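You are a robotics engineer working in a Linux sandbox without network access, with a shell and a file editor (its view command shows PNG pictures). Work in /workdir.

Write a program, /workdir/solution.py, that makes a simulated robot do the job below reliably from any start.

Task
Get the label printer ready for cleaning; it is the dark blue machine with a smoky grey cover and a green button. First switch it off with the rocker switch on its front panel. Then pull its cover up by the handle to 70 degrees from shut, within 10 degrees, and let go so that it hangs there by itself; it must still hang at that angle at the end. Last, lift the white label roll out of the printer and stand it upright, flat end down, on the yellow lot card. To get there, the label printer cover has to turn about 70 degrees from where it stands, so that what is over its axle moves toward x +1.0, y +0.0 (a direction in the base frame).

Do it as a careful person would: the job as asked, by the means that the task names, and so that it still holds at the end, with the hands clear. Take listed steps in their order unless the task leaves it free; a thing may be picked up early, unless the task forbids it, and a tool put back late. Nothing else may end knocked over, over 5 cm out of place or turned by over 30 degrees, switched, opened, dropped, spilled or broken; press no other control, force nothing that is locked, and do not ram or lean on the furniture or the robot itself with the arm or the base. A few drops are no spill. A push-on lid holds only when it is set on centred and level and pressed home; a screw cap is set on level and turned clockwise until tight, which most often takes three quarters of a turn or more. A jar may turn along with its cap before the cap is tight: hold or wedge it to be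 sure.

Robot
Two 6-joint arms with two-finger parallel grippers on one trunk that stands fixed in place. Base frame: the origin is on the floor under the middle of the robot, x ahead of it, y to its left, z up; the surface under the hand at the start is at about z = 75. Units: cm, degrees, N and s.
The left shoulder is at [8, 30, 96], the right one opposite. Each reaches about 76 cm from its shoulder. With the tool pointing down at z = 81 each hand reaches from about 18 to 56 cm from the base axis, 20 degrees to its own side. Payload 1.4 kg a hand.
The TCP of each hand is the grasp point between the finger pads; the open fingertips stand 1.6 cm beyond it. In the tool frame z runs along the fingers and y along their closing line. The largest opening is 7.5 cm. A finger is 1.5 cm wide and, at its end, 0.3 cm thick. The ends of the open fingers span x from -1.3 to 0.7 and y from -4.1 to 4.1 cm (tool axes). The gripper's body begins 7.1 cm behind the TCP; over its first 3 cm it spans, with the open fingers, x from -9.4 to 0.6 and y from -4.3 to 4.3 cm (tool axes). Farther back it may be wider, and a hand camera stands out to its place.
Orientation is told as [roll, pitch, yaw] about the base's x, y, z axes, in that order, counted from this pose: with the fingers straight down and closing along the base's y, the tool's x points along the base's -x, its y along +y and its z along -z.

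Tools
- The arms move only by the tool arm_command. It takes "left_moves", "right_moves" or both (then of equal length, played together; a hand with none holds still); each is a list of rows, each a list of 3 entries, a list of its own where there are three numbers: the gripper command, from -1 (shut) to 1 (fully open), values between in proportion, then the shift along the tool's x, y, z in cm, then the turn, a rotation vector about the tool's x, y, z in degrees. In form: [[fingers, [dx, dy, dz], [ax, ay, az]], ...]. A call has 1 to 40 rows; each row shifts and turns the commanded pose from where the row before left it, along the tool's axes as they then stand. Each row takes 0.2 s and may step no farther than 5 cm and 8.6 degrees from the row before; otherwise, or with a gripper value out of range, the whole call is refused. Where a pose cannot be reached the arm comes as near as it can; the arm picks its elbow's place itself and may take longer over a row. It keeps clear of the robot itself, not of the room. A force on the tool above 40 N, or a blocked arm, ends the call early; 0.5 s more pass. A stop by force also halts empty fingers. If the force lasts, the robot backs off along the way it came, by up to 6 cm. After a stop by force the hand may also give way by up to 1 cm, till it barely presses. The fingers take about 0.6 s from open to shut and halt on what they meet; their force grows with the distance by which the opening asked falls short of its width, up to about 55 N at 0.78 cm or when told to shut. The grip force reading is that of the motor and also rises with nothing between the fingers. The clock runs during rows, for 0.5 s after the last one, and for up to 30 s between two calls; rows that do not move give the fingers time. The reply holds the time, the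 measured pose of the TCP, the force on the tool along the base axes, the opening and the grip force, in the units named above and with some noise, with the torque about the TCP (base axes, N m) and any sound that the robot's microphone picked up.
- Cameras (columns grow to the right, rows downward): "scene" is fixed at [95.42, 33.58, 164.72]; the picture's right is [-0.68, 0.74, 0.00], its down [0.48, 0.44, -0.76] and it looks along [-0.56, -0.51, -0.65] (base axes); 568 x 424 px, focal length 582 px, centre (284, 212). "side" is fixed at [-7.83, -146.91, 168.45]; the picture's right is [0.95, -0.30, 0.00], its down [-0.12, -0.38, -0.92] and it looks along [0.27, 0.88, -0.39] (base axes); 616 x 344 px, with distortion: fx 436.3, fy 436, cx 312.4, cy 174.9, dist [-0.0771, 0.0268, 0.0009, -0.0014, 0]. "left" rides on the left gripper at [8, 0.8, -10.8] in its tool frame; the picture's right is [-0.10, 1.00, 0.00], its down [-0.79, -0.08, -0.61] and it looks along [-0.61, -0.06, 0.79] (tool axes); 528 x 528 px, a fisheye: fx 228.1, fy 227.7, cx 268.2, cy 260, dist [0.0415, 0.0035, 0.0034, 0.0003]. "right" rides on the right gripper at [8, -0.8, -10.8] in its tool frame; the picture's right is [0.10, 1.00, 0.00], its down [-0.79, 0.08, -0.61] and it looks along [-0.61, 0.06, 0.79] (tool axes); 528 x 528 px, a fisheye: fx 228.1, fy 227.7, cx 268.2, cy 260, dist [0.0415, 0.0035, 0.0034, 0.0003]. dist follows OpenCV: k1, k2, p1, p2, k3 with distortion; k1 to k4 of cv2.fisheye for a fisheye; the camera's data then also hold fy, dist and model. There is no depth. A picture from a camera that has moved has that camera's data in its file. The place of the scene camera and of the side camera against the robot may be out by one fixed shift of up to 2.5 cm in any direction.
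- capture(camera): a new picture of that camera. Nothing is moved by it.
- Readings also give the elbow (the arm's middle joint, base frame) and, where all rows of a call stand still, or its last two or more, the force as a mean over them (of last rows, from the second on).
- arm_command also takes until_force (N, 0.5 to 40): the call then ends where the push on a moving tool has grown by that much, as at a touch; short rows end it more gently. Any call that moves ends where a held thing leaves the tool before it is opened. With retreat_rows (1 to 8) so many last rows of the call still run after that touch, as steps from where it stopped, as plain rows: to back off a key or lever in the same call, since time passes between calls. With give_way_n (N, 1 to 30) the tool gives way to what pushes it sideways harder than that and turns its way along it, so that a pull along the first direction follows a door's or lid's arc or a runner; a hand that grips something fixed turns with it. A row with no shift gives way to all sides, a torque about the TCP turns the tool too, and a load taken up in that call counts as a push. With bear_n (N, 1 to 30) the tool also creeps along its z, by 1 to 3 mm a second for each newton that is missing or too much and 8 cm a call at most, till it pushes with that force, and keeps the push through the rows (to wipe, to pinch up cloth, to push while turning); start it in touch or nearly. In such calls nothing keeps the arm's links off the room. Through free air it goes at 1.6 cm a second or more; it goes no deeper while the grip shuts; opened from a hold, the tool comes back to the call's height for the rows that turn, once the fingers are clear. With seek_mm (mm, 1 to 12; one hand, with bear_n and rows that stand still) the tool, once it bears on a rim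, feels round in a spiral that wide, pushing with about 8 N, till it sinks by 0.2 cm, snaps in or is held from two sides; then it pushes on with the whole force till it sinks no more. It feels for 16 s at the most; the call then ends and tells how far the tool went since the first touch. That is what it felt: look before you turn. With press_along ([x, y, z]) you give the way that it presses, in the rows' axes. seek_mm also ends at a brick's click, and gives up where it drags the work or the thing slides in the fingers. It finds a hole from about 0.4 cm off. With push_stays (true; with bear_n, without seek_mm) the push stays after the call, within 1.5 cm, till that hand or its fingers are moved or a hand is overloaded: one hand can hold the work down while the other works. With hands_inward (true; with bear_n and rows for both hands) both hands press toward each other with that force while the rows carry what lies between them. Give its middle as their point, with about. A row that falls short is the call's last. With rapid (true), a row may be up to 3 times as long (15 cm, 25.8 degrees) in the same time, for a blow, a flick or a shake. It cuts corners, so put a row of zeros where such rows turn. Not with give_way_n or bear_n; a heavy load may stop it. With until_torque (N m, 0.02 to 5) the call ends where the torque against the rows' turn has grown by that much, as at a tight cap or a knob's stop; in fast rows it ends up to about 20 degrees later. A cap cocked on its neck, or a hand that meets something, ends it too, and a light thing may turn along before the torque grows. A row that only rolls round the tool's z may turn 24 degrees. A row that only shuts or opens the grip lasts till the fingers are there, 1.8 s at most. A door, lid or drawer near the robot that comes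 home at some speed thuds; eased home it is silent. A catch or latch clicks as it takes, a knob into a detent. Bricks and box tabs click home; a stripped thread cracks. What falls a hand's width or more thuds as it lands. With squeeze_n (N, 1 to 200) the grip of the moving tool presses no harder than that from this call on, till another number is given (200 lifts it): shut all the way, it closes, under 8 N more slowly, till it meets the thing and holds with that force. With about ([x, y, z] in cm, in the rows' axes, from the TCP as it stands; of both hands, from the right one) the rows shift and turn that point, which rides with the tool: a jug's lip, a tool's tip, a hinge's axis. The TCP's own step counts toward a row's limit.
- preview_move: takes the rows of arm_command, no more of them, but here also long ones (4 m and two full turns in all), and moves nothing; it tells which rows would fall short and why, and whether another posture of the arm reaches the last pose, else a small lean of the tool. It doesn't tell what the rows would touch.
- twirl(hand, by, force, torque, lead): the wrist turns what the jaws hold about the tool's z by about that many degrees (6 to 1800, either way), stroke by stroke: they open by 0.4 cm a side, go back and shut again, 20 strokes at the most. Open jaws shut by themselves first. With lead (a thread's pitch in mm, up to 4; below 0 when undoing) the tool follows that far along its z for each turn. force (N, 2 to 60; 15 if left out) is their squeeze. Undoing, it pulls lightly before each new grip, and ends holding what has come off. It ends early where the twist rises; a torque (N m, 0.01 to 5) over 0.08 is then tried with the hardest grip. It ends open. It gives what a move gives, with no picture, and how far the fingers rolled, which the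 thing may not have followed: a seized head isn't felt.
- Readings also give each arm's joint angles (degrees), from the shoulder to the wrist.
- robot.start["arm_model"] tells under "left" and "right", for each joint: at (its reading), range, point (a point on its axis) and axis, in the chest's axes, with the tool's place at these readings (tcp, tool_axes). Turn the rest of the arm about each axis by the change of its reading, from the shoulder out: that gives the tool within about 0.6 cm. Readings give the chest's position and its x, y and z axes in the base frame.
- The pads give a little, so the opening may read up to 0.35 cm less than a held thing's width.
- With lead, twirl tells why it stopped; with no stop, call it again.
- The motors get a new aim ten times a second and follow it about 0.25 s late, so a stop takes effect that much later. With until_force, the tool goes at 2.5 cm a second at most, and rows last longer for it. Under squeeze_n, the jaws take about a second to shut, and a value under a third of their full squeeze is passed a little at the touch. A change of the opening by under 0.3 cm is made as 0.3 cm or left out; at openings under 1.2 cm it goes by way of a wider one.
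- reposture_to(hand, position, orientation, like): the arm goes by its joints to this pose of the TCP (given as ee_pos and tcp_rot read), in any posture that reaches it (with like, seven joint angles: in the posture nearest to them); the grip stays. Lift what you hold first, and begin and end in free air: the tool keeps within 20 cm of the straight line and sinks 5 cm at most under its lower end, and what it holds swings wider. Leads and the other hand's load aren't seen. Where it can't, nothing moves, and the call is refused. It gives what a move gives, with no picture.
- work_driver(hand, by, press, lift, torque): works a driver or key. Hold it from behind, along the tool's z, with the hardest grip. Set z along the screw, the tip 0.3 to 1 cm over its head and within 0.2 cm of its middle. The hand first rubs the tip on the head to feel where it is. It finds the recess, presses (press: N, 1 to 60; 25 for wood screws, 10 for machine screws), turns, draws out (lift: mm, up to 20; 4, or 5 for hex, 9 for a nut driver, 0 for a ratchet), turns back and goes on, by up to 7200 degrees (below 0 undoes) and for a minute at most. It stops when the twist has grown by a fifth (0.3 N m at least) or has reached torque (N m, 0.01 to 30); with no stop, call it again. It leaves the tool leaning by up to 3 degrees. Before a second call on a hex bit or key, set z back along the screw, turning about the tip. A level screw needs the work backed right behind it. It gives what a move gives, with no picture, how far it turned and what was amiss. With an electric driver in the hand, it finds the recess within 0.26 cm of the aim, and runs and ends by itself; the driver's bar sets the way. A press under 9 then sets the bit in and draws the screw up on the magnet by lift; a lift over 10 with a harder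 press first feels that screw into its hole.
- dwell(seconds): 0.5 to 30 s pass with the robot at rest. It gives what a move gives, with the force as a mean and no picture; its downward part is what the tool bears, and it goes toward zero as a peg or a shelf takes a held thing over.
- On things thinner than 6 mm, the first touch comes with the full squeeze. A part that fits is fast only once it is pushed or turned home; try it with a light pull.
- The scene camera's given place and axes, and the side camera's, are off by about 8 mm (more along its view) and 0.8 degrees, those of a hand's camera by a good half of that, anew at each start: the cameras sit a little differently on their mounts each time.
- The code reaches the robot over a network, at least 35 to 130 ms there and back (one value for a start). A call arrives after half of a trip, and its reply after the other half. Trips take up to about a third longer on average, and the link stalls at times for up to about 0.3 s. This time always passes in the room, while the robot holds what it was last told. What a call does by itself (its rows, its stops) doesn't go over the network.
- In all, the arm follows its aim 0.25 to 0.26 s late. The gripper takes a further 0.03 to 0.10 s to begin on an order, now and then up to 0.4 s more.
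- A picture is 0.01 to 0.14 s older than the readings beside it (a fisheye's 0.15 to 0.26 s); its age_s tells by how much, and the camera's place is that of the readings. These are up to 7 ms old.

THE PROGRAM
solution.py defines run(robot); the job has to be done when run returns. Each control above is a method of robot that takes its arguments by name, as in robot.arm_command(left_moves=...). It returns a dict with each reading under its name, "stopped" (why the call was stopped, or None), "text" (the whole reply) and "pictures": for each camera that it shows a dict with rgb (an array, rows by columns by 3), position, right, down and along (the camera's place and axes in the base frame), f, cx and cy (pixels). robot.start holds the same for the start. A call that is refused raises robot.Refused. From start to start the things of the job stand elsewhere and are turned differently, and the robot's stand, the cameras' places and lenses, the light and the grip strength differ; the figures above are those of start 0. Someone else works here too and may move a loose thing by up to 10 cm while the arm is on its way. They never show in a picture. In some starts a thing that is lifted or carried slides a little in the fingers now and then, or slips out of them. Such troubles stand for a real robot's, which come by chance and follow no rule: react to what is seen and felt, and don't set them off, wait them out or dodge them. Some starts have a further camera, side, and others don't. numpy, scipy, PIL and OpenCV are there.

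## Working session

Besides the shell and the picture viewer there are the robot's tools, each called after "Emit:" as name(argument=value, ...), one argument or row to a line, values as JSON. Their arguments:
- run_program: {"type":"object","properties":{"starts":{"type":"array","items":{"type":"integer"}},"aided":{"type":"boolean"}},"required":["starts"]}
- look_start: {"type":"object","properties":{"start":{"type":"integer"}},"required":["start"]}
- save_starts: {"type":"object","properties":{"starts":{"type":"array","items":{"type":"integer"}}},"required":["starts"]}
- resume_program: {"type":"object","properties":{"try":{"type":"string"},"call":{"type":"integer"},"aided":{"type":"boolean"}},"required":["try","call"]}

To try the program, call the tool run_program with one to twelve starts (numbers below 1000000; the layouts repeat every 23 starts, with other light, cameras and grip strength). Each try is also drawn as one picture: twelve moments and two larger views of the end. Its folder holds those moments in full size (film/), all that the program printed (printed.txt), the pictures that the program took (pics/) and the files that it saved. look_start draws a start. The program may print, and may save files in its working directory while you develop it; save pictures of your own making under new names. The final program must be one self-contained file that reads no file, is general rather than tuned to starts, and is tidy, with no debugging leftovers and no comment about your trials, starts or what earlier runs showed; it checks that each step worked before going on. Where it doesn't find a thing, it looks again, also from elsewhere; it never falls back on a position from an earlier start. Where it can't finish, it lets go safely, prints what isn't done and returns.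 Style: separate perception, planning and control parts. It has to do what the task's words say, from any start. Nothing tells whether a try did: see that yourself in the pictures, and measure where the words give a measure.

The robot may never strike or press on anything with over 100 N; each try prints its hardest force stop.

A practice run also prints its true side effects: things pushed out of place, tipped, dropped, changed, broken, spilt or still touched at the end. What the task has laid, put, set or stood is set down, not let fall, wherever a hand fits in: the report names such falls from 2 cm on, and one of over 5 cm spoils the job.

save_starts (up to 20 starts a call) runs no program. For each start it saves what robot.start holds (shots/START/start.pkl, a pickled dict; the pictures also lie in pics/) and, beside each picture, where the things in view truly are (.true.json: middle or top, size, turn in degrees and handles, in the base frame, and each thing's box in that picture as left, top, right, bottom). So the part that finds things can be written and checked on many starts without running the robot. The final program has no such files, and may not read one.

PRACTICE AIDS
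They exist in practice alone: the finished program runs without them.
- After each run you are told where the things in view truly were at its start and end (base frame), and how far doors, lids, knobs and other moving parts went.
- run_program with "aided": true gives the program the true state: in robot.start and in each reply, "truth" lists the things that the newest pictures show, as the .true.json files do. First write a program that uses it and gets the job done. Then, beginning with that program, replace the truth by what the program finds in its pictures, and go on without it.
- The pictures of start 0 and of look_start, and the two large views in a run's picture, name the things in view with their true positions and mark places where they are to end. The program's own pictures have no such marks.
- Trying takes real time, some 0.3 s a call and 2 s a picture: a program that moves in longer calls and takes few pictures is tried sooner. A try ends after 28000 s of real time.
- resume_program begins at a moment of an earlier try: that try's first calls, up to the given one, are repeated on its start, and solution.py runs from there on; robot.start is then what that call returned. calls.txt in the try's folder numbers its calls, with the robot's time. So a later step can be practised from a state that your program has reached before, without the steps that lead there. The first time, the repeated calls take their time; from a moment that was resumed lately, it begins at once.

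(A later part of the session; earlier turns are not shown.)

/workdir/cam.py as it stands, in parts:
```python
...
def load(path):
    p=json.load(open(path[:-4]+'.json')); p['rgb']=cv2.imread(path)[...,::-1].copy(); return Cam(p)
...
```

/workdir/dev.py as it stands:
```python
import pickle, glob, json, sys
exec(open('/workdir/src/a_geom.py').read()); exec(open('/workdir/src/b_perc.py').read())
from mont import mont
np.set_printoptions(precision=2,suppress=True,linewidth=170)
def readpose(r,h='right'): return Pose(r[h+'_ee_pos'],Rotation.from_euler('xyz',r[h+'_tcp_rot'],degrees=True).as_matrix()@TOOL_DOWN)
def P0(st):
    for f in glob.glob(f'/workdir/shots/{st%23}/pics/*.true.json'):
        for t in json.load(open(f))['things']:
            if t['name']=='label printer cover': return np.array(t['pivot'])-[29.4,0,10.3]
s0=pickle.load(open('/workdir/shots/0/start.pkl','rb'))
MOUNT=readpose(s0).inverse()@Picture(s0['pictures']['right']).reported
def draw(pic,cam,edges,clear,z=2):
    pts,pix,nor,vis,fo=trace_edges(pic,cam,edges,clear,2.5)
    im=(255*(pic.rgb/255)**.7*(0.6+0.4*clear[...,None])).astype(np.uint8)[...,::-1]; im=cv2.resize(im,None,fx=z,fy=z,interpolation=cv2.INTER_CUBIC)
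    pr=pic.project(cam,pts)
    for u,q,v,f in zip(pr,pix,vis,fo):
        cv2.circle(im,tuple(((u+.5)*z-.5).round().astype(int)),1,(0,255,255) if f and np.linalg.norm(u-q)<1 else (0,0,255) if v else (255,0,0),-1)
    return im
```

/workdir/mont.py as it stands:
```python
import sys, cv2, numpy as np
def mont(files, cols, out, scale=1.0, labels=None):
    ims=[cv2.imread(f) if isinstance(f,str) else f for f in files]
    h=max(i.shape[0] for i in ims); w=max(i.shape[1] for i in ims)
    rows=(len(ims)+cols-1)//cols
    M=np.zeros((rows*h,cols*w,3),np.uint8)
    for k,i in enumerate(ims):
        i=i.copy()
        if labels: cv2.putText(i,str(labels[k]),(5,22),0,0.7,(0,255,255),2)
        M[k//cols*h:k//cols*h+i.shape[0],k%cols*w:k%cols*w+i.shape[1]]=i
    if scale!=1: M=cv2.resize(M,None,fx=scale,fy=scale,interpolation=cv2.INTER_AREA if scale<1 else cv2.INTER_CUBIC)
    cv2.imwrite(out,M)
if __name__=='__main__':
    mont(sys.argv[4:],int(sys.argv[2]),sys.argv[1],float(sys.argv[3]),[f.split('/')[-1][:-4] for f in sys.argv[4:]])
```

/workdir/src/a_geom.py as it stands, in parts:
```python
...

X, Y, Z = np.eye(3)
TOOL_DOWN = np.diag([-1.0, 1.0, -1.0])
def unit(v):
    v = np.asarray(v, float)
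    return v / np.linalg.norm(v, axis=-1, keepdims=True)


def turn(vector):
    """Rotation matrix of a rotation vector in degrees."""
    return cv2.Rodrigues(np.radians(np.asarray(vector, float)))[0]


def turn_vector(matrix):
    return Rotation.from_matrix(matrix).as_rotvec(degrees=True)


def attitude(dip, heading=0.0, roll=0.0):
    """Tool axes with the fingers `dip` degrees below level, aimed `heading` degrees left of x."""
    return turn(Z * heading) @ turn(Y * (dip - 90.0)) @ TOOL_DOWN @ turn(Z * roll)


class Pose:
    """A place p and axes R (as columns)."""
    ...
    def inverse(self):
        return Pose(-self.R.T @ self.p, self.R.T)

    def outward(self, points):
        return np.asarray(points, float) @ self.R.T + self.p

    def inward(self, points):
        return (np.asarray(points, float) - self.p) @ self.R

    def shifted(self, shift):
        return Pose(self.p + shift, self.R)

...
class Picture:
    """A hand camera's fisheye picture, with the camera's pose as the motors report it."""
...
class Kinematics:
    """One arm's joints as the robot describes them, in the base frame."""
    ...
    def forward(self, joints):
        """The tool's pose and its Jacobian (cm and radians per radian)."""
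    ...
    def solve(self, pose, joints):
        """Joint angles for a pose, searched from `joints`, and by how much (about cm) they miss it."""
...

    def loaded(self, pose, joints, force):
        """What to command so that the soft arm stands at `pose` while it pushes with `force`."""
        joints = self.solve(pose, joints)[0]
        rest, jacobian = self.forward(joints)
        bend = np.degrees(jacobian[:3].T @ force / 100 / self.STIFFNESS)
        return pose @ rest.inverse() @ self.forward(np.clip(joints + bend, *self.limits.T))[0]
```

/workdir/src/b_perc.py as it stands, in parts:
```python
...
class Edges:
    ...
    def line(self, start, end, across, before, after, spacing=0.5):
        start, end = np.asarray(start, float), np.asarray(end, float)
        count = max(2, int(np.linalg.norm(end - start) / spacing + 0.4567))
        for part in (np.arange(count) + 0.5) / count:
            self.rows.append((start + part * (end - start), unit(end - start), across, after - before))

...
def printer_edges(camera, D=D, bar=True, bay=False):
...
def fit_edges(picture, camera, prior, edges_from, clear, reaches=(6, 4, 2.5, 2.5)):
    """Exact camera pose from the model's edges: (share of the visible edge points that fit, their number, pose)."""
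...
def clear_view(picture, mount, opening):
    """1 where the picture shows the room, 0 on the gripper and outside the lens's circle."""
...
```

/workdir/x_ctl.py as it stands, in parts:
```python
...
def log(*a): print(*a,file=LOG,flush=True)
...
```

```bash
cd /workdir; grep -h "out of reach" runs/*/log.txt | sed -E 's/ F \[.*q \[/ q[/' | cut -c1-520 | head -8; grep -h -A2 "out of reach" runs/00[5-7]*/log.txt | cut -c1-110 | head -20; python3 -c "
import pickle
s=pickle.load(open('shots/1/start.pkl','rb')); print(s.keys()); print(s['text'][:1200])
e=pickle.load(open('runs/009_start9/log.pkl','rb')); print(e[5][2].keys()); print(e[5][1]['pictures']['right'].keys())"
```

```text
t 45.8 here [-7.02 -0.77 22.38] dp [-10.02  -0.77  -5.62] dR [ 13.4  28.6 -21.1] q[ 28  30   0  50  87 100  50]  ['right hand out of reach, approached as far as the arm can: row 15 (row 15: joint 4 at its end (1 is at the shoulder); short by 0.2 cm and 7.0 degrees)', 'stops so far: 2, the hardest at 40 N']
t 64.1 here [ 3.86 -0.29 24.54] dp [-7.14 -0.29  4.54] dR [-0.6  1.  -1.2] q[ 27  50   0  16  75 110  17]  ["right hand out of reach, approached as far as the arm can: row 1 (row 1: the arm can't take that pose from this posture; short by 1.2 cm and 0.0 degrees)"]
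t 45.8 here [-7.02 -0.77 22.38] dp [-10.02  -0.77  -5.62] dR [ 13.4  28.6 -21.1] F [-4.4, -3.4, -3.3] w 7.5 0.
   locate q 1.00 n 216 o [49.26 -9.65 81.41] E [ 1.79  1.74 -5.05]
   truth [('power switch', 49.2), ('rinter cover', 0.0), ('print button', -0.0)]
dict_keys(['stopped', 'text', 'clock', 'left_ee_pos', 'left_tcp_rot', 'left_wrist_force', 'left_ft_torque', 'left_gripper_width', 'left_gripper_force', 'left_joint angles', 'left_elbow', 'right_ee_pos', 'right_tcp_rot', 'right_wrist_force', 'right_ft_torque', 'right_gripper_width', 'right_gripper_force', 'right_joint angles', 'right_elbow', 'chest position', 'chest axes', 'pictures', 'arm_model'])
clock: 0.0
left_ee_pos: [39.66, 29.76, 88.54]
left_tcp_rot: [-0.4, 0.1, -0.5]
left_wrist_force: [-0.6, 1.0, -1.2]
left_ft_torque: [-0.04, 0.04, 0.0]
left_gripper_width: 7.5
left_gripper_force: 0.1
left_joint angles: [0.2, 26.7, 0.0, 93.2, 60.1, 89.6, -0.3]
left_elbow: [19.9, 29.89, 119.6]
right_ee_pos: [39.82, -30.27, 88.46]
right_tcp_rot: [-0.3, -0.3, 0.1]
right_wrist_force: [0.1, 0.0, 0.4]
right_ft_torque: [-0.01, 0.02, 0.01]
right_gripper_width: 7.5
right_gripper_force: 0.0
right_joint angles: [-0.3, 26.8, 0.0, 93.3, 59.7, 90.3, -0.4]
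right_elbow: [19.91, -30.1, 119.61]
chest position: [0.0, -0.0, 95.99]
chest axes: [[1.0, 0.0, 0.0], [0.0, 1.0, 0.0], [0.0, 0.0, 1.0]]
dict_keys(['stopped', 'text', 'clock', 'left_ee_pos', 'left_tcp_rot', 'left_wrist_force', 'left_ft_torque', 'left_gripper_width', 'left_gripper_force', 'left_joint angles', 'left_elbow', 'right_ee_pos', 'right_tcp_rot', 'right_wrist_force', 'right_ft_torque', 'right_gripper_width', 'right_gripper_force', 'right_joint angles', 'right_elbow', "right joints allow a turn about the tool's z of", 'chest position', 'chest axes', 'truth', 'pictures'])
dict_keys(['position', 'right', 'down', 'along', 'f', 'cx', 'cy', 'fy', 'dist', 'model', 'age_s', 'rgb'])
```

```bash
cd /workdir; cat > r8.py <<'E'
from dev import *
import time
K=Kinematics(s0,'right')
def between(a,b,n=6): return np.linspace(a,b,n)
def hand(opening):
    pts=[]
    for s in (1,-1):
        for a,b in (((.7,0,1.6),(.6,0,-6.5)),((.7,.3,1.6),(0,2.6,-5.7)),((-.8,.3,1.6),(-7,2.6,-6.5)),((-.8,0,1.6),(-7,0,-6.5))):
            pts+=[(*((p+Y*opening/2)*(1,s,1)),0) for p in between(a,b)]
    pts+=[(x,y,z,0) for x in (-9.4,-6,-2.7,.6) for y in (-4.3,0,4.3) for z in (-7.1,-10.1)]
    pts+=[(-4.4,0,z,3.5) for z in (-12,-16,-20)]
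    pts+=[(8.6,-.85,-11.6,2.2),(5,-.5,-12.5,1),(2,0,-13.5,1)]
    return np.array(pts)
BOX=np.array([((6.8,-11,-6.4),(10.1,11,10.3)),((9,9.88,-6.4),(29.5,11,10.3)),((9,-11,-6.4),(29.5,-9.88,10.3)),((28.15,-11,-6.4),(29.5,11,10.3)),((3.2,-3,6.2),(7,3,7.4)),((-3,-11,-6.4),(29,11,3.4))])
def bd(p,B):
    d=np.maximum(B[:,0]-p[:,None],p[:,None]-B[:,1]); return (np.linalg.norm(np.maximum(d,0),axis=-1)+np.minimum(d.max(-1),0)).min(1)
COV=Pose([29.4,0,10.3],turn(Y*70))
def clearance(T,H):
    p=T.outward(H[:,:3]); d=np.minimum(bd(p,BOX),bd(COV.inward(p),np.array([((-20,-11.3,0),(0,11.3,6))])))-H[:,3]
    return d.min(),d.argmin()
H=hand(4.3)
def grasp(c,dip,h,phi,s):
    R=attitude(dip,h,phi); w=unit(s*R[:,1]*(1,1,0)); return Pose(c+2.65*w-R@[-.3,0,-.2],R),w
if __name__=='__main__':
  for P,c in (((48.8,-10),(22.1,-5.2)),((48.8,-10),(21.1,-.6)),((48.8,-10),(23,4)),((48.8,-10),(18.4,5.6)),((48.8,-10),(19.3,-5)),((48.8,-10),(16.3,-3.3)),((48.8,-5),(15.5,5)),((43.8,-15),(21.6,6)),((48.8,-10),(14.5,-5.8))):
    c=np.array([*c,8.9]); P=np.array([*P,81.4]); h0=np.degrees(np.arctan2(c[1]+P[1]+30,c[0]+P[0]-6)); out=[]; t0=time.time()
    for dh in (-12,0,12,24):
      for phi in (-112,-90,-30,-15,0,15,30,90,112):
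        for s in (1,-1):
            if abs(phi)>45 and grasp(c,60,h0+dh,phi,s)[1][0]>0: continue
            lo,hi=25,90
            for _ in range(6):
                d=(lo+hi)/2; T,w=grasp(c,d,h0+dh,phi,s)
                q,m=K.solve(T.shifted(P+1.0*turn(Z*h0)@X),K.home)
                if m<.05: lo=d
                else: hi=d
            T,w=grasp(c,lo,h0+dh,phi,s); cl,i=clearance(T,H); eps=np.degrees(np.arcsin(abs(T.R[2,1])))
            out.append((round(eps),round(cl,1),int(i),round(lo),dh,phi,s))
    print(P[:2],c[:2],'h0 %.0f'%h0,'%.1fs'%(time.time()-t0))
    best=-9
    for o in sorted(out,key=lambda o:(o[0],-o[1])):
        if o[1]>best+.15: best=o[1]; print('     eps,clear,idx,dip,dh,phi,s',[float(x) for x in o])
E
python3 r8.py
```

```text
[ 48.8 -10. ] [22.1 -5.2] h0 13 1.9s
     eps,clear,idx,dip,dh,phi,s [0.0, -0.2, 26.0, 32.0, 24.0, 0.0, -1.0]
     eps,clear,idx,dip,dh,phi,s [11.0, 1.1, 75.0, 42.0, 24.0, -15.0, 1.0]
     eps,clear,idx,dip,dh,phi,s [21.0, 2.6, 70.0, 45.0, 24.0, -30.0, 1.0]
[ 48.8 -10. ] [21.1 -0.6] h0 17 1.8s
     eps,clear,idx,dip,dh,phi,s [0.0, -0.6, 75.0, 31.0, 24.0, 0.0, -1.0]
     eps,clear,idx,dip,dh,phi,s [13.0, 0.6, 76.0, 32.0, 24.0, -15.0, -1.0]
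     eps,clear,idx,dip,dh,phi,s [24.0, 1.5, 76.0, 34.0, 24.0, -30.0, -1.0]
[ 48.8 -10. ] [23.  4.] h0 20 2.4s
     eps,clear,idx,dip,dh,phi,s [0.0, 0.5, 75.0, 27.0, 12.0, 0.0, -1.0]
     eps,clear,idx,dip,dh,phi,s [37.0, 1.8, 49.0, 49.0, 0.0, 112.0, -1.0]
     eps,clear,idx,dip,dh,phi,s [42.0, 2.5, 30.0, 48.0, -12.0, 90.0, -1.0]
[ 48.8 -10. ] [18.4  5.6] h0 23 2.2s
     eps,clear,idx,dip,dh,phi,s [0.0, -0.3, 75.0, 41.0, -12.0, 0.0, -1.0]
     eps,clear,idx,dip,dh,phi,s [11.0, 0.6, 75.0, 43.0, -12.0, 15.0, -1.0]
     eps,clear,idx,dip,dh,phi,s [21.0, 1.1, 75.0, 45.0, -12.0, 30.0, -1.0]
[ 48.8 -10. ] [19.3 -5. ] h0 14 2.0s
     eps,clear,idx,dip,dh,phi,s [0.0, -0.2, 75.0, 46.0, 0.0, 0.0, 1.0]
     eps,clear,idx,dip,dh,phi,s [10.0, 1.4, 75.0, 49.0, 24.0, -15.0, 1.0]
[ 48.8 -10. ] [16.3 -3.3] h0 16 1.9s
     eps,clear,idx,dip,dh,phi,s [0.0, 2.5, 75.0, 50.0, -12.0, 0.0, 1.0]
     eps,clear,idx,dip,dh,phi,s [9.0, 2.8, 75.0, 51.0, 0.0, 15.0, 1.0]
[48.8 -5. ] [15.5  5. ] h0 27 2.2s
     eps,clear,idx,dip,dh,phi,s [0.0, 0.7, 75.0, 43.0, -12.0, 0.0, -1.0]
     eps,clear,idx,dip,dh,phi,s [10.0, 1.6, 75.0, 45.0, -12.0, 15.0, -1.0]
[ 43.8 -15. ] [21.6  6. ] h0 19 2.1s
     eps,clear,idx,dip,dh,phi,s [0.0, -0.7, 75.0, 49.0, -12.0, 0.0, -1.0]
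     eps,clear,idx,dip,dh,phi,s [9.0, -0.2, 75.0, 51.0, -12.0, 15.0, -1.0]
     eps,clear,idx,dip,dh,phi,s [17.0, 0.7, 75.0, 53.0, -12.0, 30.0, -1.0]
     eps,clear,idx,dip,dh,phi,s [21.0, 2.3, 30.0, 68.0, 0.0, 112.0, -1.0]
     eps,clear,idx,dip,dh,phi,s [23.0, 2.6, 6.0, 65.0, 12.0, 112.0, -1.0]
     eps,clear,idx,dip,dh,phi,s [24.0, 2.8, 35.0, 66.0, -12.0, 90.0, -1.0]
[ 48.8 -10. ] [14.5 -5.8] h0 14 1.9s
     eps,clear,idx,dip,dh,phi,s [0.0, 1.8, 3.0, 55.0, -12.0, 0.0, 1.0]
     eps,clear,idx,dip,dh,phi,s [8.0, 2.0, 27.0, 56.0, 0.0, 15.0, 1.0]
```

```bash
cd /workdir; python3 - <<'E'
s=open('src/a_geom.py').read()
a=s.index("    def loaded(")
s=s[:a]+'''    def bent(self, pose, joints, change):
        """Where `pose`, reached at `joints`, gets to when the joints turn on by `change`."""
        return pose @ self.forward(joints)[0].inverse() @ self.forward(joints + change)[0]

    def bend_for(self, joints, force):
        """How far the soft joints must be told to go beyond `joints` for the tool to push with `force`."""
        return np.degrees(self.forward(joints)[1][:3].T @ force / 100 / self.STIFFNESS)
'''
open('src/a_geom.py','w').write(s)
E
cat > src/b2_cal.py <<'E'


class Calibration:
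    """Links the motors' readings to the hand's true pose in the printer's frame.

    The unknowns are six joint offsets and the printer's place and turn. Until the printer
    has been seen they are all zero, so that poses are those of the base frame."""

    def __init__(self, kinematics):
        self.kinematics = kinematics
        self.values = np.zeros(10)
        self.views = []

    @staticmethod
    def _printer(values):
        return Pose(values[6:9], turn(Z * values[9]))

    @property
    def printer(self):
        return self._printer(self.values)

    def true_pose(self, reading, joints, values=None):
        values = self.values if values is None else values
        return self._printer(values).inverse() @ self.kinematics.bent(reading, joints, values[:6])

    def command_for(self, pose, joints, force=np.zeros(3)):
        """The pose to command, and the joints there, for the hand to stand at `pose` and push with `force`."""
        pose, offsets = self.printer @ pose, self.values[:6]
        joints = self.kinematics.solve(pose, joints + offsets)[0]
        bend = self.kinematics.bend_for(joints, self.printer.R @ force)
        told = np.clip(joints - offsets + bend, *self.kinematics.limits.T)
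        return self.kinematics.bent(pose, joints, told - joints), told

    def reaches(self, pose, joints, spare=0.0):
        """Whether the arm reaches `pose` with `spare` cm left over."""
        pose = self.printer @ pose
        outward = unit((pose.p - self.kinematics.points[1]) * (1, 1, 0))
        reading = self.kinematics.bent(pose.shifted(spare * outward), joints, -self.values[:6])
        return self.kinematics.solve(reading, joints)[1] < 0.05

    def learn(self, reading, joints, seen):
        """Take in a true pose that the camera has measured; the newest one counts most."""
        self.views = self.views[-9:] + [(reading, joints, seen)]
        def misfit(values):
            rows = [values[:6] / 3.0, [values[9] / 20.0]]
            for view in self.views:
                pose, spread = self.true_pose(*view[:2], values), 0.04 if view is self.views[-1] else 0.4
                rows += [(pose.p - view[2].p) / spread, turn_vector(pose.R @ view[2].R.T) / (3 * spread)]
            return np.concatenate(rows)
        self.values = least_squares(misfit, self.values, max_nfev=15).x
E
cat > src/d_ctl.py <<'E'


# ======================================================================================
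# Control
# ======================================================================================

class Trouble(Exception):
    """A step cannot be finished."""


def read_pose(reply):
    return Pose(reply[HAND + "_ee_pos"], Rotation.from_euler("xyz", reply[HAND + "_tcp_rot"], degrees=True).as_matrix() @ TOOL_DOWN)


class Arm:
    """The working arm and its camera. Poses are true ones, in the printer's frame once that is known."""

    def __init__(self, robot):
        self.robot = robot
        self.reply = robot.start
        self.kinematics = Kinematics(robot.start, HAND)
        self.calibration = Calibration(self.kinematics)
        self.told = read_pose(self.reply)
        self.told_opening = FULL_OPENING
        self.mount = self.told.inverse() @ Picture(robot.start["pictures"][HAND]).reported

    @property
    def joints(self):
        return np.array(self.reply[HAND + "_joint angles"], float)[self.kinematics.used]

    @property
    def pose(self):
        return self.calibration.true_pose(read_pose(self.reply), self.joints)

    @property
    def opening(self):
        return self.reply[HAND + "_gripper_width"]

    @property
    def clicked(self):
        return "click" in self.reply["text"]

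    def _rows(self, commands, pace):
        rows, pose, fingers = [], self.told, 2 * self.told_opening / FULL_OPENING - 1
        for command in commands:
            shift, swing = command.p - pose.p, turn_vector(pose.R.T @ command.R)
            count = max(1, int(np.ceil(max(np.linalg.norm(shift) / pace, np.linalg.norm(swing) / min(7.0, 4 * pace)))))
            for _ in range(count):
                rows.append([fingers, (pose.R.T @ shift / count).tolist(), (swing / count).tolist()])
                pose = Pose(pose.p + shift / count, pose.R @ turn(swing / count))
        return rows

    def _send(self, commands, pace=3.0, rest=1, **options):
        """Go through commanded poses at `pace` cm a row; False if the arm was stopped or fell short."""
        rows = self._rows(commands, pace)
        rows += [[2 * self.told_opening / FULL_OPENING - 1, [0, 0, 0], [0, 0, 0]]] * rest
        for first in range(0, len(rows), 40):
            self.reply = self.robot.arm_command(**{HAND + "_moves": rows[first:first + 40]}, **options)
            if self.reply["stopped"] or "out of reach" in self.reply["text"]:
                self.told = read_pose(self.reply)
                return False
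        self.told = commands[-1] if commands else self.told
        return True

    def _commands(self, way, force=np.zeros(3)):
        commands, joints = [], self.joints
        for pose in way:
            command, joints = self.calibration.command_for(pose, joints, force)
            commands.append(command)
        return commands

    def move(self, *way, opening=None, pace=3.0, force=np.zeros(3), rest=1):
        """Go through the poses, pushing with `force`; False if the arm was stopped or fell short."""
        if opening is not None:
            self.told_opening = opening
        return self._send(self._commands(way, force), pace, rest)

    def settle(self, pose, pace=1.0, within=0.12, tries=4):
        """Go to a pose and make up for the joints' friction; returns the distance that remains."""
        self.move(pose, pace=pace)
        goal = self.told
        for _ in range(tries):
            if np.linalg.norm(pose.p - self.pose.p) < within:
                break
            shift = self.told.p - goal.p + 0.8 * self.calibration.printer.R @ (pose.p - self.pose.p)
            self._send([goal.shifted(shift / max(1.0, np.linalg.norm(shift) / 1.5))], pace)
        return np.linalg.norm(pose.p - self.pose.p)

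    def grip(self, opening, squeeze=200):
        self.told_opening = opening
        self._send([], rest=5, squeeze_n=squeeze)

    def look(self):
        """A picture, the camera's pose for it, and the part of it that the gripper leaves free."""
        picture = Picture(self.robot.capture(camera=HAND)["pictures"][HAND])
        return picture, self.pose @ self.mount, clear_view(picture, self.mount, self.opening)

    def learn(self, camera):
        self.calibration.learn(read_pose(self.reply), self.joints, camera @ self.mount.inverse())
E
cat > x_dbg.py <<'E'
import pickle
np.set_printoptions(precision=2,suppress=True,linewidth=200)
LOG=open('log.txt','w'); SHOTS=[]
def log(*a): print(*a,file=LOG,flush=True)
_send=Arm._send
def send(s,*a,**k):
    ok=_send(s,*a,**k); L=s.reply; m=read_pose(L); P=s.pose
    log('t',L['clock'],'at',P.p,'dip %.0f'%np.degrees(-np.arcsin(P.R[2,2])),'lag',m.p-s.told.p,'F',L['right_wrist_force'],'w',L['right_gripper_width'],L['right_gripper_force'],'q',s.joints.round().astype(int),L['stopped'] or '',[l for l in L['text'].split('\n') if not l.startswith(('left_','right_','chest','clock','right joints'))] or '')
    return ok
Arm._send=send
def look(s):
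    r=s.robot.capture(camera=HAND); pic=Picture(r['pictures'][HAND]); c=s.pose@s.mount; s.truth=r.get('truth') or []
    SHOTS.append(dict(data=r['pictures'][HAND],camera=(c.p,c.R),mount=(s.mount.p,s.mount.R),w=s.opening,truth=s.truth,values=s.calibration.values,reply={k:v for k,v in s.reply.items() if k!='pictures'}))
    pickle.dump(SHOTS[-1],open('shot%03d.pkl'%(len(SHOTS)-1),'wb'))
    log('  shot',len(SHOTS)-1,[(t['name'][-10:],t['now']) if 'now' in t else (t['name'][-10:],t['centre'],t.get('tilt')) for t in s.truth if t['name'] in('label printer cover','label printer power switch','started label roll','lot card')] or '')
    return pic,c,clear_view(pic,s.mount,s.opening)
Arm.look=look
def resumed(robot,run):
    """dev only: rebuild the arm in a resumed try"""
    s0=pickle.load(open('/workdir/shots/1/start.pkl','rb'))
    class R:
        start={**s0,**{k:v for k,v in robot.start.items() if k!='pictures'}}
        def __getattr__(s,n): return getattr(robot,n)
    a=Arm(R()); e=pickle.load(open(f'/workdir/runs/{run}/log.pkl','rb'))[-1]
    a.mount=Pose(*e[3]); m=read_pose(a.reply); a.calibration.values[6:9]=e[4]; a.learn(Pose(m.p-e[4],e[5]@m.R)@a.mount); return a
def locate(a,bay=True):
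    pic,c,clear=a.look(); q,n,c2=fit_edges(pic,c,c,lambda c:printer_edges(c,bar=not bay,bay=bay),clear,(14,9,6,4,2.5))
    log('  locate %.2f %d'%(q,n),c2.p-c.p,turn_vector(c2.R@c.R.T))
    if q>.8 and n>100: a.learn(c2)
    return pic,a.pose@a.mount,clear
E
sed -i 's/^X, Y, Z = np.eye(3)/HAND = "right"\nFULL_OPENING = 7.5\nX, Y, Z = np.eye(3)/' src/a_geom.py
cat > e5.py <<'E'
def run(robot):
    a=resumed(robot,'009_start9'); locate(a)
    def cam_at(x,y,z,dip):
        R=attitude(dip,10); return Pose(np.array([x,y,z])-R@a.mount.p,R)
    def probe(p,d,n,dip):
        a.move(cam_at(*p,dip)); locate(a); log('settle',a.settle(cam_at(*p,dip))); d=np.array(d,float); t0=a.told; c0=(a.pose@a.mount).p
        for k in range(1,n):
            a._send([t0.shifted(d*.5*k)],rest=1); c=(a.pose@a.mount).p; log('   CAM',k,c,'lag %.2f'%(.5*k-(c-c0)@d))
            if .5*k-(c-c0)@d>2.2: break
        robot.capture(camera='scene'); a.look(); a.move(cam_at(*p,dip))
    a.move(Pose([8,0,22],attitude(40,10))); locate(a)
    probe((8.5,0,14.5),-Z,14,25)
    a.move(cam_at(1,-7,15,35))
    probe((2.5,-7,9),X,16,22)
    a.move(cam_at(1,-7,16,35))
E
cat > mk.sh <<'E'
cd /workdir; cat src/a_geom.py src/b_perc.py src/b2_cal.py $(ls src/c_*.py 2>/dev/null) src/d_ctl.py "$@" > solution.py; python3 -m py_compile solution.py
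E
bash mk.sh x_dbg.py e5.py; tail -3 runs/009_start9/calls.txt
```

```text
83 72.1 s capture
84 75.5 s arm_command
85 75.5 s capture
```

Emit:
resume_program(
  try="009_start9",
  call=85,
  aided=true,
)

```text
start 9: the program ran to its end; ended at 118 s after 48 calls; force stops 0; side effects: none; picture: runs/010_start9/film.png
truly, at the start (base frame, cm): label printer power switch middle [48.2, -1.2, 82.8], turned to 50.0 degrees (shut 0.0, open 50.0); label printer cover middle [67.9, -10.0, 92.8], turned to -0.0 degrees (shut 0.0, open 100.0); lot card middle [29.0, -7.0, 75.0], turned -85.0 degrees; date coder heat switch middle [47.3, 34.0, 81.8], turned to -0.0 degrees (shut 0.0, open 50.0); check weigher power switch middle [49.2, -37.2, 82.8], turned to 50.0 degrees (shut 0.0, open 50.0); pre-inked stamp middle [35.0, -21.0, 78.9], turned -90.0 degrees; label printer print button middle [49.0, -17.8, 82.9], slid to -0.0 (shut 0.0, open 0.5); packing list middle [32.0, 20.0, 75.0], its own corners [[23.9, 10.0, 75.0], [38.6, 9.0, 75.0], [40.1, 30.0, 75.0], [25.4, 31.0, 75.0]], 100% lying open; sample pouch middle [32.0, 52.0, 75.2]; check weigher tare button middle [50.0, -58.0, 82.9], slid to -0.0 (shut 0.0, open 0.5); check weigher pan middle [65.5, -48.0, 86.8], slid to -0.0 (shut -0.3, open 1.1); pouch sealer time dial middle [47.9, 62.0, 82.2], turned to 0.0 degrees (shut 0.0, open 120.0); date coder arm middle [70.0, 24.0, 105.8], turned to -0.0 degrees (shut 0.0, open 34.0); pouch sealer power switch middle [48.2, 69.5, 82.8], turned to 50.0 degrees (shut 0.0, open 50.0); sample pouch middle [32.0, 68.0, 75.2]; code scanner power switch middle [49.2, -72.0, 82.8], turned to 50.0 degrees (shut 0.0, open 50.0)
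truly, at the end (base frame, cm): label printer power switch middle [47.3, -1.2, 81.8], turned to -0.0 degrees (shut 0.0, open 50.0); label printer cover middle [75.7, -10.0, 101.8], turned to 70.3 degrees (shut 0.0, open 100.0); started label roll middle [71.3, -9.9, 87.5], turned -68.0 degrees; lot card middle [29.0, -7.0, 75.0], turned -85.0 degrees; date coder heat switch middle [47.3, 34.0, 81.8], turned to -0.0 degrees (shut 0.0, open 50.0); packing list middle [32.0, 20.0, 75.0], its own corners [[23.9, 10.0, 75.0], [38.6, 9.0, 75.0], [40.1, 30.0, 75.0], [25.4, 31.0, 75.0]], 100% lying open; label printer print button middle [49.0, -17.8, 82.9], slid to -0.0 (shut 0.0, open 0.5); sample pouch middle [32.0, 52.0, 75.2]; check weigher power switch middle [49.2, -37.2, 82.8], turned to 50.0 degrees (shut 0.0, open 50.0); weighing cup middle [87.0, -26.5, 79.0], turned -90.0 degrees; pouch sealer time dial middle [47.9, 62.0, 82.2], turned to 0.0 degrees (shut 0.0, open 120.0); bare label core middle [91.0, -10.0, 77.7], turned -90.0 degrees; date coder arm middle [70.0, 24.0, 105.8], turned to -0.0 degrees (shut 0.0, open 34.0); check weigher pan middle [65.5, -48.0, 86.8], slid to -0.0 (shut -0.3, open 1.1); pre-inked stamp middle [35.0, -21.0, 78.9], turned -90.0 degrees; pouch sealer power switch middle [48.2, 69.5, 82.8], turned to 50.0 degrees (shut 0.0, open 50.0)
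truly, parts that move: label printer power switch turns from 0 (shut) to 50 (open) degrees: 50 at the start, -0 to 50 on the way, -0 at the end; label printer cover turns from 0 (shut) to 100 (open) degrees: -0 at the start, -0 to 70.6 on the way, 70.3 at the end; date coder heat switch turns from 0 (shut) to 50 (open) degrees: -0 at the start, -0 to -0 on the way, -0 at the end; check weigher power switch turns from 0 (shut) to 50 (open) degrees: 50 at the start, 50 to 50 on the way, 50 at the end; label printer print button slides from 0 (shut) to 5 (open) mm: -0 at the start, -0 to -0 on the way, -0 at the end; check weigher tare button slides from 0 (shut) to 5 (open) mm: -0 at the start, -0 to -0 on the way, -0 at the end; check weigher pan slides from -3 (shut) to 11 (open) mm: -0 at the start, -0 to -0 on the way, -0 at the end; pouch sealer time dial turns from 0 (shut) to 120 (open) degrees: 0 at the start, 0 to 0 on the way, 0 at the end
```

```bash
cd /workdir; grep -E "CAM|locate|settle|shot" runs/010_start9/log.txt | cut -c1-150; sed -n 1,16p runs/010_start9/log.txt | grep "^t" | cut -c1-170; python3 -c "
import cv2,glob
from mont import mont
f=sorted(glob.glob('runs/010_start9/pics/*scene.png'))[-2:]; g=sorted(glob.glob('runs/010_start9/pics/*right.png'))
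mont(f+[g[-3],g[-1]],4,'v/a.png',.85)"
```

```text
  shot 0 [('wer switch', -0.0), ('nter cover', 70.3), ('label roll', [70.9, -15.2, 87.5], 0), ('lot card', [29.0, -7.0, 75.0], 0)]
  locate 0.98 331 [0.04 0.04 0.07] [-0.53  0.39 -0.4 ]
  shot 1 [('wer switch', -0.0), ('nter cover', 70.3), ('label roll', [70.9, -15.2, 87.5], 0), ('lot card', [29.0, -7.0, 75.0], 0)]
  locate 0.93 136 [-0.11  0.14 -0.03] [1.24 0.96 0.99]
  shot 2 [('wer switch', -0.0), ('nter cover', 70.3), ('label roll', [70.9, -15.2, 87.5], 0), ('lot card', [29.0, -7.0, 75.0], 0)]
  locate 0.46 46 [-5.15 -1.4   0.76] [-0.31  0.8   4.49]
settle 0.2425581809858858
   CAM 1 [ 8.44  0.13 13.2 ] lag -0.88
   CAM 2 [ 8.46  0.33 12.2 ] lag -1.38
   CAM 3 [ 8.42  0.25 11.74] lag -1.34
   CAM 4 [ 8.45  0.38 11.68] lag -0.90
   CAM 5 [ 8.46  0.58 11.6 ] lag -0.48
   CAM 6 [ 8.44  0.69 11.57] lag -0.00
   CAM 7 [ 8.45  0.82 11.54] lag 0.46
   CAM 8 [ 8.44  0.89 11.52] lag 0.94
   CAM 9 [ 8.45  1.07 11.46] lag 1.38
   CAM 10 [ 8.45  1.08 11.46] lag 1.88
   CAM 11 [ 8.44  1.11 11.49] lag 2.41
  shot 3 [('wer switch', -0.0), ('nter cover', 70.3), ('label roll', [70.9, -15.2, 87.5], 0), ('lot card', [29.0, -7.0, 75.0], 0)]
  shot 4 [('wer switch', -0.0), ('nter cover', 70.3), ('label roll', [71.3, -9.9, 87.5], 0), ('lot card', [29.0, -7.0, 75.0], 0)]
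  locate 0.25 41 [-4.71  0.81 -0.67] [0.02 3.24 3.18]
settle 0.5365061406819092
   CAM 1 [ 2.96 -7.01  9.17] lag 0.15
   CAM 2 [ 3.53 -6.98  9.33] lag 0.08
   CAM 3 [ 3.98 -7.    9.28] lag 0.13
   CAM 4 [ 4.57 -7.01  9.38] lag 0.03
   CAM 5 [ 5.12 -6.99  9.32] lag -0.02
   CAM 6 [ 5.6  -6.94  9.36] lag 0.01
   CAM 7 [ 5.85 -6.97  9.39] lag 0.26
   CAM 8 [ 5.88 -6.98  9.38] lag 0.73
   CAM 9 [ 5.88 -7.    9.37] lag 1.23
   CAM 10 [ 5.91 -7.01  9.38] lag 1.70
   CAM 11 [ 5.93 -7.01  9.37] lag 2.18
   CAM 12 [ 5.94 -7.    9.36] lag 2.67
  shot 5 [('wer switch', -0.0), ('nter cover', 70.3), ('label roll', [71.3, -9.9, 87.5], 0), ('lot card', [29.0, -7.0, 75.0], 0)]
t 77.3 at [ 7.6   0.05 23.16] dip 40 lag [-0.36  0.03  1.17] F [-2.6, -0.9, 0.0] w 7.49 0.1 q [ 24  32  61  41 101   4]  
t 79.5 at [21.72  2.8  18.52] dip 24 lag [-0.18 -0.07  1.  ] F [-6.7, -3.1, -0.9] w 7.49 0.1 q [ 22  66  22  30 102   0]  
t 80.6 at [21.72  2.81 18.55] dip 24 lag [-0.18 -0.06  1.03] F [-4.1, -2.6, -0.5] w 7.49 0.1 q [ 22  66  22  30 102   0]  
t 81.7 at [21.83  3.17 16.95] dip 25 lag [-0.27  0.24  0.27] F [10.6, 3.9, 0.5] w 7.49 0.0 q [ 23  66  25  27 102   0]  
t 82.6 at [21.84  2.75 17.72] dip 25 lag [-0.31  0.07  0.59] F [-3.2, -0.7, -0.3] w 7.49 0.0 q [ 22  66  23  28 102   0]  
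t 83.6 at [21.87  2.76 17.97] dip 24 lag [-0.32 -0.01  1.01] F [-1.4, -0.3, -0.2] w 7.49 0.2 q [ 22  66  23  29 102   0]  
t 84.5 at [21.93  2.92 17.74] dip 24 lag [-0.3   0.06  1.15] F [0.9, 0.7, 0.5] w 7.49 0.1 q [ 22  66  23  28 102   0]  
t 85.5 at [21.88  3.01 16.08] dip 26 lag [-0.39  0.13  0.  ] F [1.9, -0.2, 0.1] w 7.49 0.1 q [ 22  66  26  26 102   0]  
```

View /workdir/v/a.png

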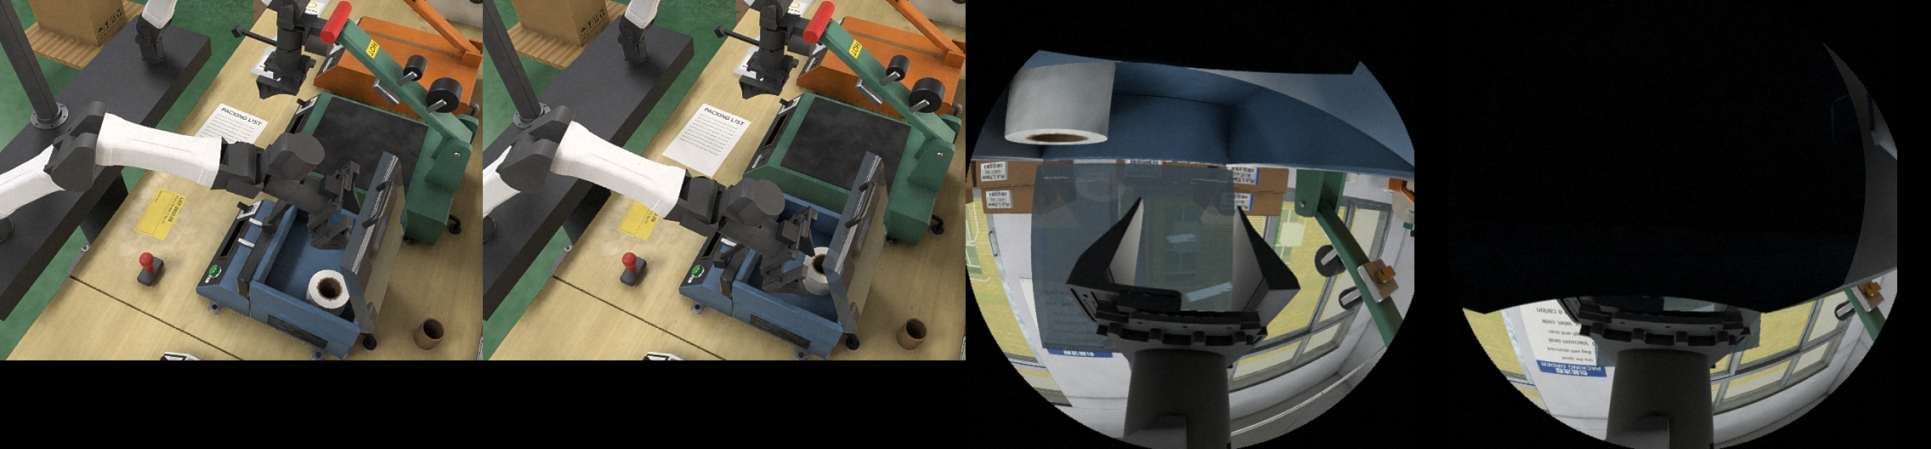

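```bash
cd /workdir; cat > e6.py <<'E'
def run(robot):
    a=Arm(robot); out=[]
    for P in (Pose([62,-22,104],attitude(45,10)),Pose([30,-14,92],attitude(60,40))):
        a.move(Pose([45,-25,104],attitude(70)),P); t0=a.told; q0=a.joints
        seq=[0,.5,1,1.5,2,2.5,3,3.5,4,3.5,3,2.5,2,1.5,1,.5,0,-.5,-1,-1.5,-2,-1.5,-1,-.5,0,.5,1,1.5,2,-2,2]
        for d in seq:
            a._send([a.kinematics.bent(t0,q0,d*np.array([1,1,1,1,1,1.]))],pace=1)
            m=read_pose(a.reply); J=a.kinematics.forward(a.joints)[1]
            lag=np.degrees(np.linalg.solve(J,np.r_[m.p-a.told.p,np.radians(turn_vector(m.R@a.told.R.T))]))
            out.append(np.r_[d,a.joints-q0,lag])
    np.save('hyst.npy',out)
E
bash mk.sh x_dbg.py e6.py
```

```text
(no output)
```

Emit:
run_program(
  starts=[9,4],
)

```text
start 9: the program ran to its end; ended at 76 s after 64 calls; force stops 0; side effects: none; picture: runs/011_start9/film.png
truly, at the start (base frame, cm): label printer power switch middle [48.2, -1.2, 82.8], turned to 50.0 degrees (shut 0.0, open 50.0); label printer cover middle [67.9, -10.0, 92.8], turned to -0.0 degrees (shut 0.0, open 100.0); lot card middle [29.0, -7.0, 75.0], turned -85.0 degrees; date coder heat switch middle [47.3, 34.0, 81.8], turned to -0.0 degrees (shut 0.0, open 50.0); check weigher power switch middle [49.2, -37.2, 82.8], turned to 50.0 degrees (shut 0.0, open 50.0); pre-inked stamp middle [35.0, -21.0, 78.9], turned -90.0 degrees; label printer print button middle [49.0, -17.8, 82.9], slid to -0.0 (shut 0.0, open 0.5); packing list middle [32.0, 20.0, 75.0], its own corners [[23.9, 10.0, 75.0], [38.6, 9.0, 75.0], [40.1, 30.0, 75.0], [25.4, 31.0, 75.0]], 100% lying open; sample pouch middle [32.0, 52.0, 75.2]; check weigher tare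 button middle [50.0, -58.0, 82.9], slid to -0.0 (shut 0.0, open 0.5); check weigher pan middle [65.5, -48.0, 86.8], slid to -0.0 (shut -0.3, open 1.1); pouch sealer time dial middle [47.9, 62.0, 82.2], turned to 0.0 degrees (shut 0.0, open 120.0); date coder arm middle [70.0, 24.0, 105.8], turned to -0.0 degrees (shut 0.0, open 34.0); pouch sealer power switch middle [48.2, 69.5, 82.8], turned to 50.0 degrees (shut 0.0, open 50.0); sample pouch middle [32.0, 68.0, 75.2]; code scanner power switch middle [49.2, -72.0, 82.8], turned to 50.0 degrees (shut 0.0, open 50.0)
truly, at the end (base frame, cm): label printer power switch middle [48.2, -1.2, 82.8], turned to 50.0 degrees (shut 0.0, open 50.0); label printer cover middle [67.9, -10.0, 92.8], turned to -0.0 degrees (shut 0.0, open 100.0); lot card middle [29.0, -7.0, 75.0], turned -85.0 degrees; date coder heat switch middle [47.3, 34.0, 81.8], turned to -0.0 degrees (shut 0.0, open 50.0); pre-inked stamp middle [35.0, -21.0, 78.9], turned -90.0 degrees; packing list middle [32.0, 20.0, 75.0], its own corners [[23.9, 10.0, 75.0], [38.6, 9.0, 75.0], [40.1, 30.0, 75.0], [25.4, 31.0, 75.0]], 100% lying open; label printer print button middle [49.0, -17.8, 82.9], slid to -0.0 (shut 0.0, open 0.5); sample pouch middle [32.0, 52.0, 75.2]; check weigher power switch middle [49.2, -37.2, 82.8], turned to 50.0 degrees (shut 0.0, open 50.0); pouch sealer time dial middle [47.9, 62.0, 82.2], turned to 0.0 degrees (shut 0.0, open 120.0); date coder arm middle [70.0, 24.0, 105.8], turned to -0.0 degrees (shut 0.0, open 34.0); pouch sealer power switch middle [48.2, 69.5, 82.8], turned to 50.0 degrees (shut 0.0, open 50.0); sample pouch middle [32.0, 68.0, 75.2]
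truly, parts that move: label printer power switch turns from 0 (shut) to 50 (open) degrees: 50 at the start, 50 to 50 on the way, 50 at the end; label printer cover turns from 0 (shut) to 100 (open) degrees: -0 at the start, -0 to -0 on the way, -0 at the end; date coder heat switch turns from 0 (shut) to 50 (open) degrees: -0 at the start, -0 to -0 on the way, -0 at the end; check weigher power switch turns from 0 (shut) to 50 (open) degrees: 50 at the start, 50 to 50 on the way, 50 at the end; label printer print button slides from 0 (shut) to 5 (open) mm: -0 at the start, -0 to -0 on the way, -0 at the end; check weigher tare button slides from 0 (shut) to 5 (open) mm: -0 at the start, -0 to -0 on the way, -0 at the end; check weigher pan slides from -3 (shut) to 11 (open) mm: -0 at the start, -0 to -0 on the way, -0 at the end; pouch sealer time dial turns from 0 (shut) to 120 (open) degrees: 0 at the start, 0 to 0 on the way, 0 at the end

start 4: the program ran to its end; ended at 79 s after 64 calls; force stops 0; side effects: none; picture: runs/011_start4/film.png
truly, at the start (base frame, cm): label printer power switch middle [43.2, -11.2, 82.8], turned to 50.0 degrees (shut 0.0, open 50.0); label printer cover middle [62.9, -20.0, 92.8], turned to -0.0 degrees (shut 0.0, open 100.0); lot card middle [24.0, -17.0, 75.0], turned -85.0 degrees; label printer print button middle [44.0, -27.8, 82.9], slid to -0.0 (shut 0.0, open 0.5); date coder heat switch middle [42.3, 24.0, 81.8], turned to -0.0 degrees (shut 0.0, open 50.0); pre-inked stamp middle [30.0, -31.0, 78.9], turned -90.0 degrees; check weigher power switch middle [44.2, -47.2, 82.8], turned to 50.0 degrees (shut 0.0, open 50.0); sample pouch middle [27.0, 42.0, 75.2]; pouch sealer time dial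 middle [42.9, 52.0, 82.2], turned to 0.0 degrees (shut 0.0, open 120.0); packing list middle [27.0, 10.0, 75.0], its own corners [[18.9, 0.0, 75.0], [33.6, -1.0, 75.0], [35.1, 20.0, 75.0], [20.4, 21.0, 75.0]], 100% lying open; pouch sealer power switch middle [43.2, 59.5, 82.8], turned to 50.0 degrees (shut 0.0, open 50.0); sample pouch middle [27.0, 58.0, 75.2]; pouch sealer arm middle [62.4, 55.0, 96.4], turned to -0.0 degrees (shut 0.0, open 32.0); date coder arm middle [65.0, 14.0, 105.8], turned to -0.0 degrees (shut 0.0, open 34.0); check weigher pan middle [60.5, -58.0, 86.8], slid to -0.0 (shut -0.3, open 1.1); check weigher tare button middle [45.0, -68.0, 82.9], slid to -0.0 (shut 0.0, open 0.5)
truly, at the end (base frame, cm): label printer power switch middle [43.2, -11.2, 82.8], turned to 50.0 degrees (shut 0.0, open 50.0); label printer cover middle [62.9, -20.0, 92.8], turned to -0.0 degrees (shut 0.0, open 100.0); lot card middle [24.0, -17.0, 75.0], turned -85.0 degrees; date coder heat switch middle [42.3, 24.0, 81.8], turned to -0.0 degrees (shut 0.0, open 50.0); pre-inked stamp middle [30.0, -31.0, 78.9], turned -90.0 degrees; sample pouch middle [27.0, 42.0, 75.2]; label printer print button middle [44.0, -27.8, 82.9], slid to -0.0 (shut 0.0, open 0.5); pouch sealer time dial middle [42.9, 52.0, 82.2], turned to 0.0 degrees (shut 0.0, open 120.0); packing list middle [27.0, 10.0, 75.0], its own corners [[18.9, 0.0, 75.0], [33.6, -1.0, 75.0], [35.1, 20.0, 75.0], [20.4, 21.0, 75.0]], 100% lying open; pouch sealer power switch middle [43.2, 59.5, 82.8], turned to 50.0 degrees (shut 0.0, open 50.0); sample pouch middle [27.0, 58.0, 75.2]; pouch sealer arm middle [62.4, 55.0, 96.4], turned to -0.0 degrees (shut 0.0, open 32.0); date coder arm middle [65.0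, 14.0, 105.8], turned to -0.0 degrees (shut 0.0, open 34.0); check weigher power switch middle [44.2, -47.2, 82.8], turned to 50.0 degrees (shut 0.0, open 50.0)
truly, parts that move: label printer power switch turns from 0 (shut) to 50 (open) degrees: 50 at the start, 50 to 50 on the way, 50 at the end; label printer cover turns from 0 (shut) to 100 (open) degrees: -0 at the start, -0 to -0 on the way, -0 at the end; label printer print button slides from 0 (shut) to 5 (open) mm: -0 at the start, -0 to -0 on the way, -0 at the end; date coder heat switch turns from 0 (shut) to 50 (open) degrees: -0 at the start, -0 to -0 on the way, -0 at the end; check weigher power switch turns from 0 (shut) to 50 (open) degrees: 50 at the start, 50 to 50 on the way, 50 at the end; pouch sealer time dial turns from 0 (shut) to 120 (open) degrees: 0 at the start, 0 to 0 on the way, 0 at the end; pouch sealer power switch turns from 0 (shut) to 50 (open) degrees: 50 at the start, 50 to 50 on the way, 50 at the end; pouch sealer arm turns from 0 (shut) to 32 (open) degrees: -0 at the start, -0 to -0 on the way, -0 at the end
```

```bash
cd /workdir; python3 -c "
import numpy as np,cv2
from mont import mont
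ims=[]
for st in (9,4):
  H=np.load(f'runs/011_start{st}/hyst.npy').reshape(2,-1,13)
  for h in H:
    for j in range(6):
      im=np.full((240,280,3),255,np.uint8)
      f=lambda d,l:(int(100+d*40),int(120-l*55))
      for l in (-2,-1,0,1,2): cv2.line(im,f(-2.4,l),f(4.4,l),(200,200,200),1)
      for k in range(len(h)-1):
        cv2.line(im,f(h[k,0],h[k,7+j]),f(h[k+1,0],h[k+1,7+j]),(0,0,255) if k<8 else (255,0,0) if k<20 else (0,160,0) if k<28 else (180,180,180),1); cv2.circle(im,f(h[k+1,0],h[k+1,7+j]),2,(0,0,0),-1)
      cv2.rectangle(im,(0,0),(279,239),0); ims.append(im)
mont(ims,6,'v/a.png')
"
```

```text
(no output)
```

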